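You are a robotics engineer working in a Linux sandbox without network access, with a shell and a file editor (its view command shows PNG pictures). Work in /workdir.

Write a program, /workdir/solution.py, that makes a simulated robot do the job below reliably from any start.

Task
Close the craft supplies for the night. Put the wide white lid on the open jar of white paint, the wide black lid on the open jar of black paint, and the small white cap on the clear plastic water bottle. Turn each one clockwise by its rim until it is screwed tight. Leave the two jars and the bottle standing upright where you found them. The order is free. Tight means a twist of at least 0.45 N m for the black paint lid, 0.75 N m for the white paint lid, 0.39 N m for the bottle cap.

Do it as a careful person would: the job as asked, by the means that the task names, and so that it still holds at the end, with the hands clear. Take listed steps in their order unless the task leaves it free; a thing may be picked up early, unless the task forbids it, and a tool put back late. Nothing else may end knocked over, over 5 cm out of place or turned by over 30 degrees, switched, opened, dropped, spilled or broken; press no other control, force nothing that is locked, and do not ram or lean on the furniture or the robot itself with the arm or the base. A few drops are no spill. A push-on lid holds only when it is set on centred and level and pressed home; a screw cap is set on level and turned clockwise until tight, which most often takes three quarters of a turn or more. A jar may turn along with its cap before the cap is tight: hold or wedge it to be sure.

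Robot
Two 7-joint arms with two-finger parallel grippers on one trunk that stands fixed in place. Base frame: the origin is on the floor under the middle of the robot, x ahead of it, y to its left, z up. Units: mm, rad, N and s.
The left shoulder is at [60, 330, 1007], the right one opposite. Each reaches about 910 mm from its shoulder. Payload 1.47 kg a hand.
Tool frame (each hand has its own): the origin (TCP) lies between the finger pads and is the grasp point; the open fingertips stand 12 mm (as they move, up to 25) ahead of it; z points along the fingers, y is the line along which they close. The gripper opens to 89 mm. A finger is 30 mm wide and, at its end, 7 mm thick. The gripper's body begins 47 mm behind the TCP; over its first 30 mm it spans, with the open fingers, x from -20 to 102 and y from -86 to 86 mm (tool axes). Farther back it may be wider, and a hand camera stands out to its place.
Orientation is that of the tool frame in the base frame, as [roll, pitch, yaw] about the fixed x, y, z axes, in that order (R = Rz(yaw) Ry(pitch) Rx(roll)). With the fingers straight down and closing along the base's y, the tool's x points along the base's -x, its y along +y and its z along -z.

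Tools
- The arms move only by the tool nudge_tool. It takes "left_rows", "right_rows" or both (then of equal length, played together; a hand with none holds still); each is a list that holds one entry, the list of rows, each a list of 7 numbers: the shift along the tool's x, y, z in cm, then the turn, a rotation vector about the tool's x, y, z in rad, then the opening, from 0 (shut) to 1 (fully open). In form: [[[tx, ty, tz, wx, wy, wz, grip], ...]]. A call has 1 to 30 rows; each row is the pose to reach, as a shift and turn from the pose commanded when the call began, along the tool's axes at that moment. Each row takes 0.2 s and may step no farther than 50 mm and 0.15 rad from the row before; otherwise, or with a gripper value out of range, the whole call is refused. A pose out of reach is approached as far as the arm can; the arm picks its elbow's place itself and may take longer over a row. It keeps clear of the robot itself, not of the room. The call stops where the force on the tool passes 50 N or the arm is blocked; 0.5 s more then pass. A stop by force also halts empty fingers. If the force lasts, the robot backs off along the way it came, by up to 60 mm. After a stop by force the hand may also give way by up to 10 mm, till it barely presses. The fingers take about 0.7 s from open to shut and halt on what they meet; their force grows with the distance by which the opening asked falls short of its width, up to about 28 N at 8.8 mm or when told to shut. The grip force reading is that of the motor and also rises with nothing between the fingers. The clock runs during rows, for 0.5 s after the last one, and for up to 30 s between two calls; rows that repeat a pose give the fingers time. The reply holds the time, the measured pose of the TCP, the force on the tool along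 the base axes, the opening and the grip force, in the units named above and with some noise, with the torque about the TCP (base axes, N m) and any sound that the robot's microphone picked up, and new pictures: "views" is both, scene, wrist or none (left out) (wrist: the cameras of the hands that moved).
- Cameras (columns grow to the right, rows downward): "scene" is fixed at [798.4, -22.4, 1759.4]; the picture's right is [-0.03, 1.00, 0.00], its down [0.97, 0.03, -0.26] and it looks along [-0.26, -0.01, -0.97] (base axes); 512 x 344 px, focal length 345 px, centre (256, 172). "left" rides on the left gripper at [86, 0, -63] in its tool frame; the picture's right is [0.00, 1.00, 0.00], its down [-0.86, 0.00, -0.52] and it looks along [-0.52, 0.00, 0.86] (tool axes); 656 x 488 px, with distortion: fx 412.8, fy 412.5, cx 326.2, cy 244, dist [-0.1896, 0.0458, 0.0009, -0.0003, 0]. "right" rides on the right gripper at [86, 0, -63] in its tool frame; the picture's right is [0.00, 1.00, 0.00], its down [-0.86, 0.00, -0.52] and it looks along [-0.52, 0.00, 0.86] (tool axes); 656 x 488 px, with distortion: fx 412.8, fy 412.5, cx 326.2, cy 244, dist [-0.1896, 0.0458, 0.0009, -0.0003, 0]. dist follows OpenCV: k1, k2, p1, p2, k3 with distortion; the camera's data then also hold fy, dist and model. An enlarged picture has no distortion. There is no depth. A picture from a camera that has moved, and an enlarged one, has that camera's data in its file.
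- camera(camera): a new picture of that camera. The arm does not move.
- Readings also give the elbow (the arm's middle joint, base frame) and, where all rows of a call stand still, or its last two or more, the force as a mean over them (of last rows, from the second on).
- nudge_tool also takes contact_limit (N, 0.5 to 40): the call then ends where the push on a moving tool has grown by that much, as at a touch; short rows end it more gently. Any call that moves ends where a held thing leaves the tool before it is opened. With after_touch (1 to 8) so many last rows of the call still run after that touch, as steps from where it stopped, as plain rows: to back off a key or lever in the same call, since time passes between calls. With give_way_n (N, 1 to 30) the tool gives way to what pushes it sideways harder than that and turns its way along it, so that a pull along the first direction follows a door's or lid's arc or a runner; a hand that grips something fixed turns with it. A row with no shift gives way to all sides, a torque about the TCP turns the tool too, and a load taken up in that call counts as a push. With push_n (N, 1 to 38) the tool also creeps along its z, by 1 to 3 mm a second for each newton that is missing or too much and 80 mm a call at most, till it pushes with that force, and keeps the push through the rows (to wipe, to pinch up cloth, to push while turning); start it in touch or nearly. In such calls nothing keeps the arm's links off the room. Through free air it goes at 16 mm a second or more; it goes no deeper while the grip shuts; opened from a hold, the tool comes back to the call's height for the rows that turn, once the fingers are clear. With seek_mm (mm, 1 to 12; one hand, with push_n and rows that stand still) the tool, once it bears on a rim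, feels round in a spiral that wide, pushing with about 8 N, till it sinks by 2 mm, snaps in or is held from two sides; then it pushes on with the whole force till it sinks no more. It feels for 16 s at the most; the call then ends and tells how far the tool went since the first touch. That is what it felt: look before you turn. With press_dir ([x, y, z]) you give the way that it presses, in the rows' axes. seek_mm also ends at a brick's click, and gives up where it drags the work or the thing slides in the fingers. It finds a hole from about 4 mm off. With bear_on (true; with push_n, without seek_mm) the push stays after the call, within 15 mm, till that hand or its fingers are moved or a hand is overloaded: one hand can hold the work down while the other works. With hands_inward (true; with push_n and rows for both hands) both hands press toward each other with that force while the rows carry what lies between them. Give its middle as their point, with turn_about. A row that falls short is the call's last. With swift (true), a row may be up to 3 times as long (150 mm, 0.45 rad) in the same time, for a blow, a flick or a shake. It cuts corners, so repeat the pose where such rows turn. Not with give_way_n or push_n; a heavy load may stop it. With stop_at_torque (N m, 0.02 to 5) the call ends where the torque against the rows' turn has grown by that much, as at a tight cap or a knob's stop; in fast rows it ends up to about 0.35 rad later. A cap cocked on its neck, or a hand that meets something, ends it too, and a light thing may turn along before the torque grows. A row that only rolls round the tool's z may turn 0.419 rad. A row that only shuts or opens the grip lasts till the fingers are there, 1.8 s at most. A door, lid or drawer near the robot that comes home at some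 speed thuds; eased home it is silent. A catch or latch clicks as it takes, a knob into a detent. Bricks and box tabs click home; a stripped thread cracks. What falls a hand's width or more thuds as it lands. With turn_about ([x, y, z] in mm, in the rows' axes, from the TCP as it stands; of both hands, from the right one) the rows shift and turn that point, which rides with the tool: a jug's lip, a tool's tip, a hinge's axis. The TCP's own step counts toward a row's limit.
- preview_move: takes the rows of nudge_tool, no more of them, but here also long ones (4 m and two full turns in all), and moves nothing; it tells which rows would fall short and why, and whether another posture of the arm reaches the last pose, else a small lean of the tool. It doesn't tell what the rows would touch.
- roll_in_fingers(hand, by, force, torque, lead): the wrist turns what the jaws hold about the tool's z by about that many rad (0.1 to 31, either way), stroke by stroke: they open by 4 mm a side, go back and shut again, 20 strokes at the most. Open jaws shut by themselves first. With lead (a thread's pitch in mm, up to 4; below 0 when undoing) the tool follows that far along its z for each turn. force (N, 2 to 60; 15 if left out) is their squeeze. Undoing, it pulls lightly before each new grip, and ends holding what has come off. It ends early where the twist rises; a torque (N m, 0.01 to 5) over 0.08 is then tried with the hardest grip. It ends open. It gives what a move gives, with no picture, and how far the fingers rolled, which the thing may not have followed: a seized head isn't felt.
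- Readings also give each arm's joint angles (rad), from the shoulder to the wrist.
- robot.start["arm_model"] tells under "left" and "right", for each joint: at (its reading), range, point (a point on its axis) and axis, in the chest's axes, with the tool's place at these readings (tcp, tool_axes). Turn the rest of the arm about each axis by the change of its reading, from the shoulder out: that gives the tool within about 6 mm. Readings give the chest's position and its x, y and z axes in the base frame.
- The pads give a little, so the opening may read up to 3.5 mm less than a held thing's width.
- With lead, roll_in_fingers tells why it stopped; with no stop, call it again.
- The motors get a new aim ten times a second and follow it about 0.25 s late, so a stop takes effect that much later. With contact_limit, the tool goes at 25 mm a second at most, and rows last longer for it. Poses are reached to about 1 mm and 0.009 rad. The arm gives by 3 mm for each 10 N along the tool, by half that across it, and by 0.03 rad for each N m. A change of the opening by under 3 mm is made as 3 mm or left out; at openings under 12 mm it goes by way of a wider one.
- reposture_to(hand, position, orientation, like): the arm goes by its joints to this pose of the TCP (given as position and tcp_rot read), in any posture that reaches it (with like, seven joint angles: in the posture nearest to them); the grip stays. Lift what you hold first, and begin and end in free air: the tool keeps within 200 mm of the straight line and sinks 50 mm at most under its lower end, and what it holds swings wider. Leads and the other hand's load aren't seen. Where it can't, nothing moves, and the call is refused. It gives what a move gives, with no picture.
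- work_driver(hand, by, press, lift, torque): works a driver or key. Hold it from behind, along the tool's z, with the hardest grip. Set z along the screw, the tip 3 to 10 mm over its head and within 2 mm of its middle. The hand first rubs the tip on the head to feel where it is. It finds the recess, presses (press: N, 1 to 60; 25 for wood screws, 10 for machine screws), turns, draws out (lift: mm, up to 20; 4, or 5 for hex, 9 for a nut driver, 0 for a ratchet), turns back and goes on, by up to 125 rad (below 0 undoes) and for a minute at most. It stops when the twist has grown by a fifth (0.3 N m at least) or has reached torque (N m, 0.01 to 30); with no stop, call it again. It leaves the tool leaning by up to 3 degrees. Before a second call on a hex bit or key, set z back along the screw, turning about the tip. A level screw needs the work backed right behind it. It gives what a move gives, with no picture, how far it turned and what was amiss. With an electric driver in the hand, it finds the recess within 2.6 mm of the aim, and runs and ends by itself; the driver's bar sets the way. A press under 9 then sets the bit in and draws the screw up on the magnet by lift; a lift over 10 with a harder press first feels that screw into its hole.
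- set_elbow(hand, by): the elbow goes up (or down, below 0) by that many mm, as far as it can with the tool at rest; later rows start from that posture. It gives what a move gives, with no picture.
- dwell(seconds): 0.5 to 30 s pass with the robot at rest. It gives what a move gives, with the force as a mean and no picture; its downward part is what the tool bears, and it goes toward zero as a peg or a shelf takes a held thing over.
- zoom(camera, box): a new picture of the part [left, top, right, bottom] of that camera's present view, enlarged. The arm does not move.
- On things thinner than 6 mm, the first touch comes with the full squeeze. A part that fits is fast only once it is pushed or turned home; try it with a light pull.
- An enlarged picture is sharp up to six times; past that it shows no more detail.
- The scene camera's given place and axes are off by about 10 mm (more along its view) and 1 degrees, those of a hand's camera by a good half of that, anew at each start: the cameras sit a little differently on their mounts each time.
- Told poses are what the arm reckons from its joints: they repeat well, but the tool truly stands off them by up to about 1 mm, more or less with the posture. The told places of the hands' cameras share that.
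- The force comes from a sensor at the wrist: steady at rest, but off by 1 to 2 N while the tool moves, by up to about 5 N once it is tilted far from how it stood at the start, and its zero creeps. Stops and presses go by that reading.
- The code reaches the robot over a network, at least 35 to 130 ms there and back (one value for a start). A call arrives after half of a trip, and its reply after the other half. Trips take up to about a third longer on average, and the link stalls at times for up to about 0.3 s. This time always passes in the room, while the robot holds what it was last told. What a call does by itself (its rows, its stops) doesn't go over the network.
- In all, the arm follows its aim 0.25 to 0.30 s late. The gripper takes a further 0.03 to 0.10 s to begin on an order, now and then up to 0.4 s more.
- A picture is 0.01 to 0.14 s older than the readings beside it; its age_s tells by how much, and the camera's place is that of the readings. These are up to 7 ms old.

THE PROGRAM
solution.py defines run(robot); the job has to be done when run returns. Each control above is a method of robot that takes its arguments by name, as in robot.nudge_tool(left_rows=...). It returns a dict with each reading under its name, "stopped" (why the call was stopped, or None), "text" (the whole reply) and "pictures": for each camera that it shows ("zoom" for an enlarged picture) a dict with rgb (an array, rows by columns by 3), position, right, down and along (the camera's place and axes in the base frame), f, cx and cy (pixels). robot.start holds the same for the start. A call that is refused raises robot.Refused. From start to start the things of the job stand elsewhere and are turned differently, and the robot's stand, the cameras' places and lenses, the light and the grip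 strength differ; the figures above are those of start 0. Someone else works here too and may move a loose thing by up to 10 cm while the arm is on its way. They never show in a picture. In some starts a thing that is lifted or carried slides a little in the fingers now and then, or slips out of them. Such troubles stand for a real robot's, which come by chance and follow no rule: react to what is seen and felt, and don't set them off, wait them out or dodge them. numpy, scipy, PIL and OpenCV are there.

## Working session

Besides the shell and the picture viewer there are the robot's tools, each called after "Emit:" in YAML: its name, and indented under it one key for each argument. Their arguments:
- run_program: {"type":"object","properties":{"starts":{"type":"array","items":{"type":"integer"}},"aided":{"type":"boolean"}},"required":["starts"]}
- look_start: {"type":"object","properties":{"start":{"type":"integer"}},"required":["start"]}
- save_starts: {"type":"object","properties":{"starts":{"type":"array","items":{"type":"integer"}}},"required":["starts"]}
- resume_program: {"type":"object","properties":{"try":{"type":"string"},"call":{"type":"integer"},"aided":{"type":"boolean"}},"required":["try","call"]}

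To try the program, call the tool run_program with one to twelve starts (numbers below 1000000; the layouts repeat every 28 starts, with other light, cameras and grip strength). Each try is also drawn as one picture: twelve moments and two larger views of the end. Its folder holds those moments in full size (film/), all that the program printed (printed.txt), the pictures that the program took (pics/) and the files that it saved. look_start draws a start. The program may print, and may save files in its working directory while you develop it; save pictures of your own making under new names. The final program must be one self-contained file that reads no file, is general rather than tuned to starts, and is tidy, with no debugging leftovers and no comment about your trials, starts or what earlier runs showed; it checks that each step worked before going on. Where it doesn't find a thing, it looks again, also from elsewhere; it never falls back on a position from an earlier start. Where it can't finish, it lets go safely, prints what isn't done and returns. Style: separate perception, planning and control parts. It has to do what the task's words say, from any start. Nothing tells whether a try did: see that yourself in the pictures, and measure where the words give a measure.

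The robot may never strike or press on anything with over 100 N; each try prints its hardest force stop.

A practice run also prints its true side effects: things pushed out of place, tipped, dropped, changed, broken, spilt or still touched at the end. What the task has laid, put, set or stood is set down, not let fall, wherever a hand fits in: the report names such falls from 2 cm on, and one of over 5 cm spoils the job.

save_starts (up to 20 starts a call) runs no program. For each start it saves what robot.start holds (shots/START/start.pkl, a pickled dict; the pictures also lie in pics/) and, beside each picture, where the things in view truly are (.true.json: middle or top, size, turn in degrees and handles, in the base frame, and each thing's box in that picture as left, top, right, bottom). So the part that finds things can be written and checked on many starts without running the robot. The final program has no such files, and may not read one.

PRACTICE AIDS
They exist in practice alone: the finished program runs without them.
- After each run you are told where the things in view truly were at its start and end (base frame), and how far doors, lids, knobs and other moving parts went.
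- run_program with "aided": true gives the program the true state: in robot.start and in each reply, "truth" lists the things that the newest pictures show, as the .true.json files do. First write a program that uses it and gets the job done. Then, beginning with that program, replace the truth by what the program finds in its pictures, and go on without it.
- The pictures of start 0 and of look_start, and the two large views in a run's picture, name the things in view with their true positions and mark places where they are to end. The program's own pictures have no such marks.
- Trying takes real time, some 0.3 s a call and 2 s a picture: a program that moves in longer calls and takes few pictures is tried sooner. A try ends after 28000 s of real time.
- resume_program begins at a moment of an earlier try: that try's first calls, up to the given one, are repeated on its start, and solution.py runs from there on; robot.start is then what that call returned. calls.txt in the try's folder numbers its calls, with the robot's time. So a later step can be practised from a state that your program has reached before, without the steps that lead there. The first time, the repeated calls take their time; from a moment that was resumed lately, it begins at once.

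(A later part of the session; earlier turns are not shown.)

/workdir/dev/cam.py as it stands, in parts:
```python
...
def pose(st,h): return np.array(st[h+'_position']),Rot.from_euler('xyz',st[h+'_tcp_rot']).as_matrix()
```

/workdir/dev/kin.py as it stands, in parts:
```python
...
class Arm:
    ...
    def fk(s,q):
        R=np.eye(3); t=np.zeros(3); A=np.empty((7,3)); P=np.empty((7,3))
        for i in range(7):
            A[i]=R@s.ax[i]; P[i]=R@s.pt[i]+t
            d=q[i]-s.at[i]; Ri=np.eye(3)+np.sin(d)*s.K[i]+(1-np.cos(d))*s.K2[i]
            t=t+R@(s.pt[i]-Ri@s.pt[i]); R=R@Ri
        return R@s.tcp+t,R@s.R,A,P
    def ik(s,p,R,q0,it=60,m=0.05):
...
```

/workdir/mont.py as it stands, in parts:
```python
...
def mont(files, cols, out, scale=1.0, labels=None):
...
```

Emit:
run_program:
  starts: [0]
  aided: true

```text
start 0: the program ran to its end; ended at 133 s after 86 calls; force stops 0; side effects: paint white is still touched; picture: runs/006_start0/film.png
truly, at the start (base frame, mm): white paint jar middle [611.0, 20.0, 793.0], turned -133.0 degrees; black paint jar middle [736.0, -43.0, 793.0], turned -178.0 degrees; water bottle middle [855.0, -10.0, 854.0], turned -144.0 degrees; white paint lid middle [530.0, 120.0, 766.0], turned -90.0 degrees; black paint lid middle [530.0, -220.0, 766.0], turned -90.0 degrees
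truly, at the end (base frame, mm): white paint jar middle [611.0, 20.0, 793.0], turned -133.0 degrees; black paint jar middle [736.0, -43.0, 793.0], turned -178.0 degrees; water bottle middle [855.0, -10.0, 854.0], turned -144.0 degrees; wood offcut middle [719.0, 41.0, 764.0], turned -105.0 degrees; white paint lid middle [530.0, 120.0, 766.0], turned -90.0 degrees; wood offcut middle [745.0, 93.0, 764.0], turned -50.0 degrees; bottle cap middle [670.0, -180.0, 768.0], turned -90.0 degrees; black paint lid middle [530.0, -220.0, 766.0], turned -90.0 degrees; blank plaque middle [735.0, 230.0, 766.0], turned -86.0 degrees; month bar middle [819.0, -168.0, 765.0], turned 87.0 degrees; high digit cube middle [745.0, -245.0, 774.0], turned -73.0 degrees; low digit cube middle [872.0, -169.0, 782.0], turned -104.0 degrees; month bar middle [888.0, -191.0, 782.0], turned -107.0 degrees; block calendar middle [919.0, -201.0, 782.0], turned -104.0 degrees; foam brush middle [866.0, 245.0, 766.0], turned 82.0 degrees; house sign middle [953.0, -196.0, 764.0], turned -102.0 degrees
truly, parts that move: loaded glue stick slides from 0 (shut) to 126 (open) mm: 0 at the start, 0 to 0 on the way, 0 at the end
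one
      R F [0.3, 0.2, -0.1] T [-0.02, 0.02, 0.03]
 turn t 112.8 p [482.9, 60.3, 913.2] rot [-3.14, 0.012, 2.369] F [-0.3, -0.1, -0.2] T [0.0, -0.05, 0.0] w 0.0 gf 20.2 q [2.663, -1.676, -1.107, 1.897, -1.529, 2.033, -2.512] stop None
      R F [0.5, 0.3, -0.2] T [-0.03, 0.04, 0.05]
 turn t 114.2 p [504.7, 101.6, 913.3] rot [3.142, 0.01, 2.019] F [-0.2, -0.2, -0.1] T [0.02, -0.04, -0.01] w 0.0 gf 20.2 q [2.574, -1.693, -1.093, 1.901, -1.536, 2.051, -2.951] stop None
      R F [0.3, 0.2, 0.0] T [0.0, 0.03, 0.05]
 turn t 115.3 p [511.7, 110.4, 913.4] rot [3.142, 0.01, 1.939] F [-0.2, -0.1, -0.3] T [0.0, -0.04, -0.01] w 0.0 gf 20.5 q [2.557, -1.688, -1.096, 1.89, -1.536, 2.049, -3.058] stop None
      R F [0.2, 0.1, -0.2] T [0.0, 0.01, 0.02]
    white paint jar [611.0, 20.0, 793.0] -133.0 0 [760.0, 826.0]
    white paint lid [530.0, 120.0, 766.0] -90.0 0 [760.0, 773.0]
back t 120.4 p [486.4, -31.2, 912.6] rot [3.136, 0.005, 3.061] F [-0.3, 0.1, -0.2] T [-0.02, -0.05, -0.01] w 71.2 gf 0.1 q [2.934, -1.592, -1.159, 1.651, -1.567, 1.988, -1.785] stop None
shut t 122.8 p [486.4, -31.2, 912.6] rot [3.137, 0.007, 3.061] F [-0.1, 0.3, -0.1] T [-0.04, -0.03, -0.01] w 0.0 gf 20.8 q [2.934, -1.593, -1.159, 1.651, -1.567, 1.986, -1.785] stop None
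 turn t 124.2 p [476.7, 14.5, 912.1] rot [3.14, 0.012, 2.713] F [-0.3, -0.1, -0.1] T [0.02, -0.05, 0.0] w 0.0 gf 21.0 q [2.786, -1.639, -1.133, 1.817, -1.541, 2.007, -2.121] stop None
      R F [0.0, 0.4, 0.0] T [-0.01, 0.01, 0.0]
 turn t 125.6 p [482.2, 60.6, 912.1] rot [3.138, 0.016, 2.37] F [-0.1, 0.2, -0.2] T [-0.03, -0.02, -0.01] w 0.0 gf 20.9 q [2.66, -1.681, -1.107, 1.908, -1.536, 2.035, -2.508] stop None
      R F [0.0, 0.3, 0.0] T [-0.01, 0.01, 0.0]
 turn t 127.1 p [504.3, 102.7, 911.6] rot [3.136, 0.012, 2.016] F [0.0, 0.2, -0.2] T [-0.04, -0.01, -0.01] w 0.0 gf 21.4 q [2.569, -1.7, -1.093, 1.911, -1.543, 2.053, -2.955] stop None
      R F [0.4, 0.0, -0.3] T [-0.01, 0.03, 0.06]
 turn t 128.1 p [511.1, 110.4, 911.8] rot [3.136, 0.01, 1.937] F [0.1, 0.2, -0.3] T [-0.04, 0.01, -0.01] w 0.0 gf 21.0 q [2.555, -1.695, -1.096, 1.901, -1.545, 2.049, -3.058] stop None
      R F [0.5, 0.6, -0.6] T [0.01, 0.0, 0.03]
    white paint jar [611.0, 20.0, 793.0] -133.0 0 [760.0, 826.0]
    white paint lid [530.0, 120.0, 766.0] -90.0 0 [760.0, 773.0]
back t 133.2 p [485.9, -30.4, 911.9] rot [3.131, 0.014, 3.053] F [-0.1, 0.3, -0.4] T [-0.04, -0.01, -0.01] w 71.2 gf 0.0 q [2.929, -1.588, -1.166, 1.66, -1.567, 1.983, -1.789] stop None
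```

```bash
cd /workdir; head -c 4500 runs/006_start0/printed.txt
```

```text
a t 3.7 p [496.3, 120.2, 948.0] rot [-3.14, -0.003, 1.903] F [0.1, 0.2, -0.2] T [-0.03, 0.01, 0.0] w 80.0 gf 0.0 q [2.574, -1.669, -1.009, 1.888, -1.482, 2.138, -3.061] stop None
grip t 7.8 p [498.3, 119.9, 938.0] rot [-3.14, -0.003, 1.901] F [0.2, -0.1, -0.2] T [0.02, 0.03, 0.01] w 0.0 gf 23.0 q [2.625, -1.772, -0.949, 1.899, -1.574, 2.224, -3.063] stop None
touch t 11.7 p [505.6, 116.6, 926.9] rot [-3.133, -0.007, 1.918] F [0.1, -0.1, -0.2] T [0.01, -0.01, 0.0] w 0.0 gf 22.8 q [2.588, -1.714, -1.031, 1.88, -1.538, 2.133, -3.067] stop None
push t 13.1 p [505.2, 116.5, 917.4] rot [-3.131, -0.007, 1.927] F [0.0, -0.2, -0.2] T [0.02, 0.0, 0.0] w 0.0 gf 22.9 q [2.576, -1.728, -1.049, 1.895, -1.548, 2.119, -3.06] stop None
    white paint jar [611.0, 20.0, 793.0] -133.0 0 [760.0, 826.0]
    white paint lid [530.0, 120.0, 766.0] -90.0 0 [760.0, 773.0]
hold1 t 21.0 p [577.6, -38.8, 1016.0] rot [-3.133, -1.183, 1.037] F [-0.1, 0.8, 0.4] T [-0.08, 0.04, -0.06] w 88.8 gf 0.1 q [1.257, 0.066, -0.904, 2.192, 1.833, 0.684, -2.147] stop None
hold2 t 22.8 p [577.6, -38.9, 825.6] rot [-3.135, -1.185, 1.04] F [0.7, 0.9, 0.2] T [-0.09, 0.04, 0.01] w 88.8 gf 0.0 q [1.093, 0.632, -0.81, 2.227, 2.314, 1.154, -2.466] stop None
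hold3 t 24.4 p [605.3, 10.1, 798.1] rot [-3.135, -1.185, 1.04] F [0.8, 0.6, 0.0] T [-0.05, 0.04, 0.05] w 88.8 gf 0.1 q [1.066, 0.785, -0.719, 2.04, 2.412, 1.103, -2.424] stop None
hold floor t 27.2 p [605.2, 10.4, 780.2] rot [-3.135, -1.183, 1.04] F [0.7, 0.4, 0.0] T [-0.03, 0.04, 0.06] w 88.8 gf 0.0 q [1.047, 0.829, -0.696, 2.025, 2.44, 1.121, -2.443] stop stopped in row 11 (right hand): the force on the tool changed by as much as was asked; the commanded pose now lies on the row's line, as far along as the tool got
[605.43689687  10.36442274 793.49527912]
held t 30.4 p [605.9, 9.9, 793.4] rot [3.128, -1.189, 1.058] F [0.5, 0.5, -0.4] T [0.0, 0.0, 0.03] w 60.0 gf 28.1 q [1.056, 0.798, -0.709, 2.037, 2.426, 1.108, -2.442] stop None
    white paint jar [611.0, 20.0, 793.0] -133.0 0 [760.0, 826.0]
    white paint lid [530.0, 120.0, 766.0] -90.0 0 [760.0, 773.0]
t1 t 31.4 p [513.0, 107.6, 921.3] rot [-3.131, -0.007, 1.936] F [-0.1, -0.1, -0.2] T [0.0, -0.01, 0.0] w 76.0 gf 0.2 q [2.625, -1.731, -1.03, 1.848, -1.576, 2.14, -3.06] stop None
left hand would fall short: row 1, 2, 3, 4, 5, 6, 7, 8 (row 1: joint 7 at its end (1 is at the shoulder); short by 18.0 mm and 0.052 rad; another posture of the arm reaches the last pose)
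t2 t 32.2 p [512.9, 107.7, 921.3] rot [-3.131, -0.007, 1.936] F [-0.2, 0.0, 0.0] T [-0.01, -0.03, -0.01] w 76.0 gf 0.0 q [2.623, -1.731, -1.03, 1.848, -1.576, 2.14, -3.06] stop None
time_s: 32.2
left_position: [512.9, 107.7, 921.3]
left_tcp_rot: [-3.131, -0.007, 1.936]
left_ft_force: [-0.2, 0.0, 0.0]
left_wrist_torque: [-0.01, -0.03, -0.01]
left_width: 76.0
left_grip_force: 0.0
l
shut t 34.7 p [512.7, 107.1, 921.1] rot [-3.131, -0.002, 1.934] F [-0.2, -0.1, 0.0] T [0.01, -0.04, -0.01] w 0.0 gf 22.1 q [2.621, -1.733, -1.03, 1.852, -1.574, 2.135, -3.061] stop None
 turn t 35.7 p [512.7, 107.1, 921.2] rot [-3.131, -0.002, 1.934] F [0.0, 0.1, -0.1] T [-0.03, -0.01, 0.0] w 0.0 gf 22.3 q [2.621, -1.733, -1.03, 1.852, -1.574, 2.135, -3.061] stop None
      R F [0.8, 0.6, -0.3] T [-0.01, 0.03, 0.07]
 turn t 36.6 p [512.7, 107.1, 921.2] rot [-3.131, -0.002, 1.934] F [-0.1, 0.1, 0.1] T [-0.01, -0.01, 0.0] w 0.0 gf 22.0 q [2.621, -1.733, -1.03, 1.852, -1.574, 2.135, -3.061] stop None
      R F [0.8, 0.7, -0.5] T [0.0, 0.02, 0.06]
 turn t 37.4 p [512.7, 107.1, 921.2] rot [-3.131, -0.002, 1.934] F [-0.4, -0.1, 0.1] T [0.0, -0.06, -0.01] w 0.0 gf 21.7 q [2.621, -1.733, -1.03, 1.852, -1.574, 2.135, -3.061] stop None
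      R F [0.8, 0.6, -0.5] T [0.01, 0.01, 0.07]
 turn t 38.2 p [512.7, 107.1, 921.2] rot [-3.131, -0.002, 1.934] F [-0.2, 0.0, 0.1] T [-0.01, -0.02, 0.0] w 0.0 gf 22.1 q [2.621, -1.733, -1.03, 1.852, -1.574, 2.135, -3.061] stop None
      R F [0.6, 0.8, -0.2] T [-0.03, 0.03, 0.04]
    white paint jar [611.0, 20.0, 793.0] -133.0 0 [760.0, 826.0]
    white paint lid [530.0, 120.0, 766.0] -90.0 0 [760.0, 773.0]
back t 43.3 p [493.2, -35.9, 920.3] rot [-3.129, -0.002, 3.1] F [0.0, -0.1, -0.5] T [0.01, -0.02, 0.0] w 70.8 gf 0.0 q [2.953, -1.587, -1.143, 1.607, -1.566, 1.986, -1.766] stop None
shut t 45.7 p [492.8, -36.0, 920.2] rot [-3.13, 0.002, 3.1] F [-0.3, 0.1, -0.1] T [-0.02, -0.05, -0.01] w 0.0 gf 22.3 q [2.951, -1.585, -1.145, 1.613, -1.567, 1.984, -1.765] stop None
 turn t 47.1 p [480.8, 7.9, 920.3]
```

View /workdir/runs/006_start0/film.png

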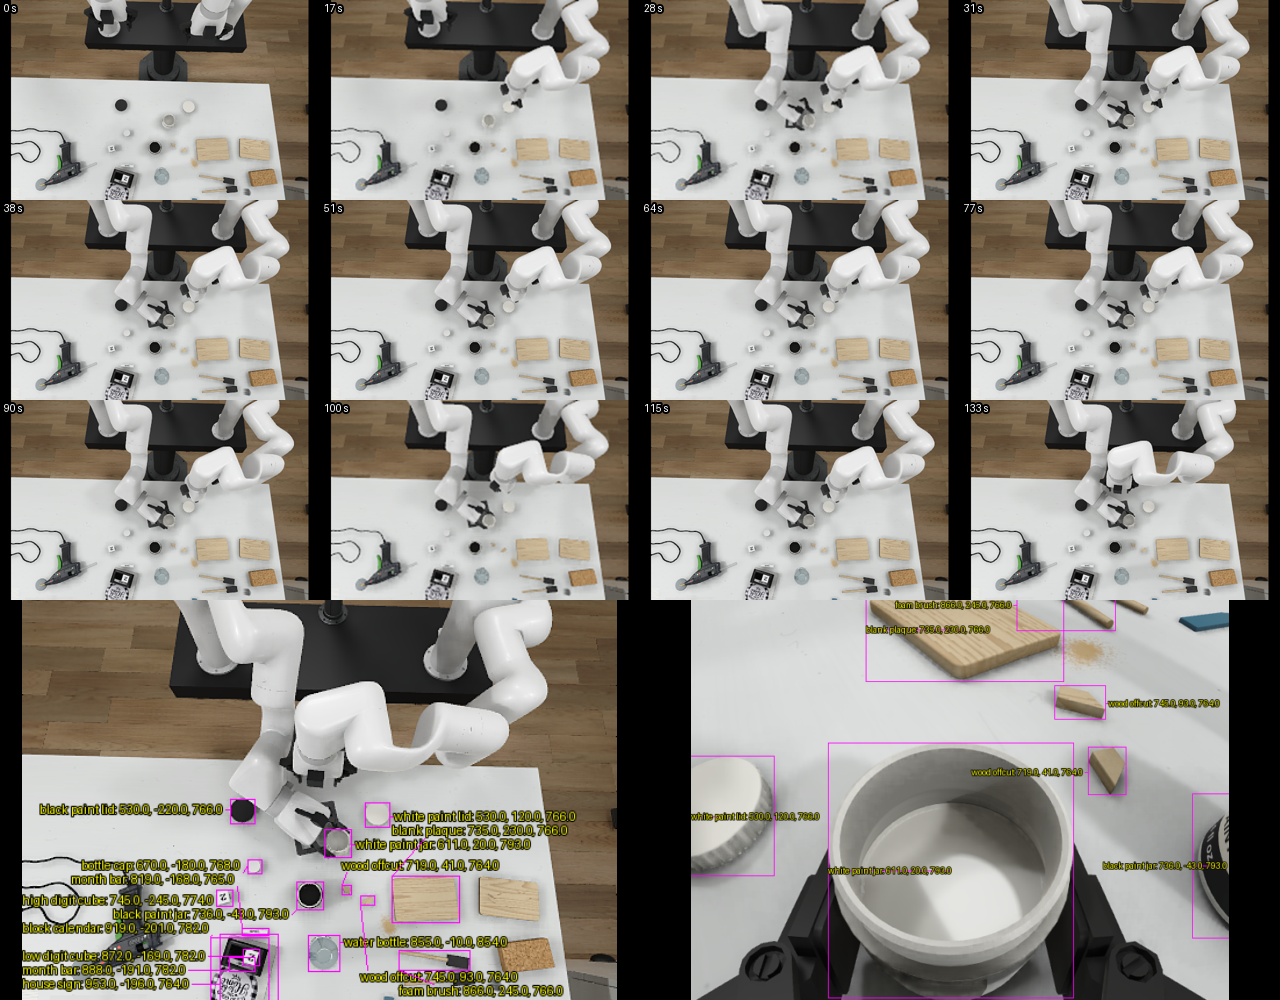

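```bash
cd /workdir; cat > tmp/k2.py <<'E'
import sys; sys.path.insert(0,'dev')
from kin import *; from base import *
np.set_printoptions(precision=3,suppress=True,linewidth=200)
st=pickle.load(open('shots/0/start.pkl','rb'))
A={'L':Arm(st,'left'),'R':Arm(st,'right')}
pairs=[('R',[1.14,-0.592,-0.44,2.007,-0.241,1.679,-2.4],[1.124,0.143,-0.915,2.136,0.143,0.925,-3.012]),
('R',[1.124,0.143,-0.915,2.136,0.143,0.925,-3.012],[0.525,0.686,-0.384,1.459,0.276,1.052,-3.058]),
('L',[0.384,-0.356,-0.119,2.372,0.621,0.682,-1.11],[0.672,0.194,-0.471,2.595,2.039,1.368,-2.773]),
('L',[0.7,-0.319,-0.084,1.915,-0.026,1.545,-2.52],[0.527,-0.129,-0.438,2.37,1.583,1.468,-2.257]),
('R',[1.257,0.066,-0.904,2.192,1.833,0.684,-2.147],[1.093,0.632,-0.81,2.227,2.314,1.154,-2.466]),
('R',[1.093,0.632,-0.81,2.227,2.314,1.154,-2.466],[1.066,0.785,-0.719,2.04,2.412,1.103,-2.424]),
('R',[1.14,-0.592,-0.44,2.007,-0.241,1.679,-2.4],[1.257,0.066,-0.904,2.192,1.833,0.684,-2.147]),
('R',[1.742,-1.7,-1.206,3.019,0.674,-1.089,-1.88],[2.129,-1.74,-2.128,2.62,-0.513,-1.086,-1.497]),
('L',[0.443,-0.033,-0.188,2.283,-0.009,0.892,-2.882],[0.712,0.419,-0.042,1.806,0.023,0.916,-2.478]),
('L',[0.527,-0.129,-0.438,2.37,1.583,1.468,-2.257],[-1.042,-1.236,1.3,2.442,2.951,0.38,-1.817]),
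]
for h,q0,q1 in pairs:
    a=A[h]; p0,R0,*_=a.fk(q0); p1,R1,*_=a.fk(q1); w=Rot.from_matrix(R0.T@R1).as_rotvec(); q=np.array(q0)
    for t in np.linspace(0,1,41)[1:]:
        q,ok=a.ik(p0+(p1-p0)*t,R0@Rot.from_rotvec(w*t).as_matrix(),q,m=0)
    print(h,ok,q,np.array(q1),'elbow',a.fk(q)[3][3],a.fk(q1)[3][3])
E
python3 tmp/k2.py
```

```text
R True [ 1.156  0.149 -0.948  2.136  0.153  0.925 -3.019] [ 1.124  0.143 -0.915  2.136  0.143  0.925 -3.012] elbow [ 128.872 -279.695 1292.076] [ 129.328 -281.754 1292.321]
R True [ 0.519  0.684 -0.375  1.46   0.27   1.051 -3.054] [ 0.525  0.686 -0.384  1.459  0.276  1.052 -3.058] elbow [ 263.274 -236.097 1203.082] [ 263.1   -235.09  1202.777]
L True [ 0.66   0.192 -0.459  2.595  2.038  1.366 -2.774] [ 0.672  0.194 -0.471  2.595  2.039  1.368 -2.773] elbow [ 155.111  285.771 1285.488] [ 155.06   284.962 1285.376]
L True [ 0.543 -0.13  -0.454  2.37   1.581  1.466 -2.257] [ 0.527 -0.129 -0.438  2.37   1.583  1.468 -2.257] elbow [  79.571  345.218 1303.521] [  79.472  344.552 1303.561]
R True [ 1.056  0.611 -0.771  2.224  2.303  1.133 -2.483] [ 1.093  0.632 -0.81   2.227  2.314  1.154 -2.466] elbow [ 189.843 -174.773 1225.204] [ 186.843 -167.852 1221.91 ]
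R True [ 1.074  0.79  -0.728  2.041  2.415  1.107 -2.419] [ 1.066  0.785 -0.719  2.04   2.412  1.103 -2.424] elbow [ 203.112 -139.519 1185.365] [ 203.989 -141.003 1186.236]
R True [ 1.319  0.071 -0.969  2.193  1.836  0.69  -2.146] [ 1.257  0.066 -0.904  2.192  1.833  0.684 -2.147] elbow [ 114.577 -291.846 1297.007] [ 115.278 -293.548 1297.093]
R True [ 1.943 -2.025 -2.055  2.661 -0.354 -0.96  -1.89 ] [ 2.129 -1.74  -2.128  2.62  -0.513 -1.086 -1.497] elbow [ 195.282 -548.378  856.477] [ 248.395 -547.36   930.153]
L True [ 0.685  0.419 -0.012  1.806  0.008  0.916 -2.468] [ 0.712  0.419 -0.042  1.806  0.023  0.916 -2.478] elbow [ 189.838  224.772 1253.255] [ 188.083  222.514 1253.199]
L True [-1.008 -1.124  1.269  2.435  3.054  0.364 -2.025] [-1.042 -1.236  1.3    2.442  2.951  0.38  -1.817] elbow [ -34.745   85.46  1147.625] [ -33.46    69.547 1116.489]
```

```bash
cd /workdir; cat > tmp/f1.py <<'E'
import sys; sys.path.insert(0,'dev'); sys.path.insert(0,'.')
from cam import *; from mont import mont
a=pickle.load(open('runs/003_start0/a1.pkl','rb'))['pictures']['right']
im=a['rgb'][290:488,0:656,::-1].astype(np.float32)/255
im=(im**0.5*255).astype(np.uint8)
i1=cv2.resize(im[:,:200],None,fx=5,fy=5,interpolation=cv2.INTER_CUBIC); i2=cv2.resize(im[:,456:],None,fx=5,fy=5,interpolation=cv2.INTER_CUBIC)
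mont([i1,i2],2,'tmp/m.png')
ims=[]
for s in range(12):
    d=pickle.load(open(f'shots/{s}/start.pkl','rb'))
    for h in ('left','right'):
        c=d['pictures'][h]; ims.append(c['rgb'][260:,:,::-1])
        p,R=pose(d,h); print(s,h,np.round(R.T@(c['position']-p),1),np.round(R.T@c['along'],4),c['f'],c['fy'],c['cx'],c['cy'],c['dist'])
mont(ims,3,'tmp/m2.png')
E
python3 tmp/f1.py
```

```text
0 left [ 86.2   0.1 -62.5] [-5.177e-01 -2.000e-04  8.555e-01] 412.8 412.5 326.2 244.0 [-0.1896  0.0458  0.0009 -0.0003  0.    ]
0 right [ 85.6  -0.7 -63.4] [-0.5175 -0.0016  0.8557] 412.8 412.5 326.2 244.0 [-0.1896  0.0458  0.0009 -0.0003  0.    ]
1 left [ 85.8   0.  -62.4] [-5.168e-01 -3.000e-04  8.561e-01] 412.8 412.5 326.2 244.0 [-0.1896  0.0458  0.0009 -0.0003  0.    ]
1 right [ 84.5   0.9 -62.3] [-5.165e-01  1.000e-04  8.563e-01] 412.8 412.5 326.2 244.0 [-0.1896  0.0458  0.0009 -0.0003  0.    ]
2 left [ 86.   -0.1 -62.6] [-0.5163  0.0014  0.8565] 412.8 412.5 326.2 244.0 [-0.1896  0.0458  0.0009 -0.0003  0.    ]
2 right [ 85.3  -0.6 -63.5] [-5.167e-01  1.000e-04  8.562e-01] 412.8 412.5 326.2 244.0 [-0.1896  0.0458  0.0009 -0.0003  0.    ]
3 left [ 86.7  -0.1 -62.6] [-0.5164  0.0012  0.8563] 412.8 412.5 326.2 244.0 [-0.1896  0.0458  0.0009 -0.0003  0.    ]
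3 right [ 86.9  -0.2 -63.4] [-5.167e-01  6.000e-04  8.562e-01] 412.8 412.5 326.2 244.0 [-0.1896  0.0458  0.0009 -0.0003  0.    ]
4 left [ 86.4  -0.  -62.5] [-5.166e-01 -7.000e-04  8.562e-01] 412.8 412.5 326.2 244.0 [-0.1896  0.0458  0.0009 -0.0003  0.    ]
4 right [ 85.3  -0.9 -63.5] [-0.5171 -0.001   0.8559] 412.8 412.5 326.2 244.0 [-0.1896  0.0458  0.0009 -0.0003  0.    ]
5 left [ 86.4   0.  -62.1] [-5.184e-01 -1.000e-04  8.552e-01] 412.8 412.5 326.2 244.0 [-0.1896  0.0458  0.0009 -0.0003  0.    ]
5 right [ 86.6   0.9 -63.4] [-5.172e-01 -5.000e-04  8.558e-01] 412.8 412.5 326.2 244.0 [-0.1896  0.0458  0.0009 -0.0003  0.    ]
6 left [ 91.2  -0.5 -59.1] [-0.5169 -0.0011  0.856 ] 412.8 412.5 326.2 244.0 [-0.1896  0.0458  0.0009 -0.0003  0.    ]
6 right [ 87.2  -1.  -63.2] [-0.5169 -0.0015  0.856 ] 412.8 412.5 326.2 244.0 [-0.1896  0.0458  0.0009 -0.0003  0.    ]
7 left [ 86.3  -0.  -62.9] [-0.5177 -0.0009  0.8556] 412.8 412.5 326.2 244.0 [-0.1896  0.0458  0.0009 -0.0003  0.    ]
7 right [ 86.1   0.9 -63.3] [-0.5177 -0.0017  0.8556] 412.8 412.5 326.2 244.0 [-0.1896  0.0458  0.0009 -0.0003  0.    ]
8 left [ 86.2   0.2 -62.8] [-5.176e-01 -6.000e-04  8.556e-01] 412.8 412.5 326.2 244.0 [-0.1896  0.0458  0.0009 -0.0003  0.    ]
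8 right [ 85.5   0.7 -63.4] [-5.166e-01 -8.000e-04  8.562e-01] 412.8 412.5 326.2 244.0 [-0.1896  0.0458  0.0009 -0.0003  0.    ]
9 left [ 86.   -0.1 -62.6] [-0.5172  0.001   0.8559] 412.8 412.5 326.2 244.0 [-0.1896  0.0458  0.0009 -0.0003  0.    ]
9 right [ 85.6   0.5 -63.2] [-5.174e-01  7.000e-04  8.557e-01] 412.8 412.5 326.2 244.0 [-0.1896  0.0458  0.0009 -0.0003  0.    ]
10 left [ 86.6   0.  -62.6] [-5.173e-01 -5.000e-04  8.559e-01] 412.8 412.5 326.2 244.0 [-0.1896  0.0458  0.0009 -0.0003  0.    ]
10 right [ 87.3   0.8 -63.6] [-0.5179 -0.0018  0.8554] 412.8 412.5 326.2 244.0 [-0.1896  0.0458  0.0009 -0.0003  0.    ]
11 left [ 85.9   0.1 -62.6] [-0.5166 -0.0026  0.8562] 412.8 412.5 326.2 244.0 [-0.1896  0.0458  0.0009 -0.0003  0.    ]
11 right [ 85.2  -0.  -63.1] [-0.5163 -0.0028  0.8564] 412.8 412.5 326.2 244.0 [-0.1896  0.0458  0.0009 -0.0003  0.    ]
```

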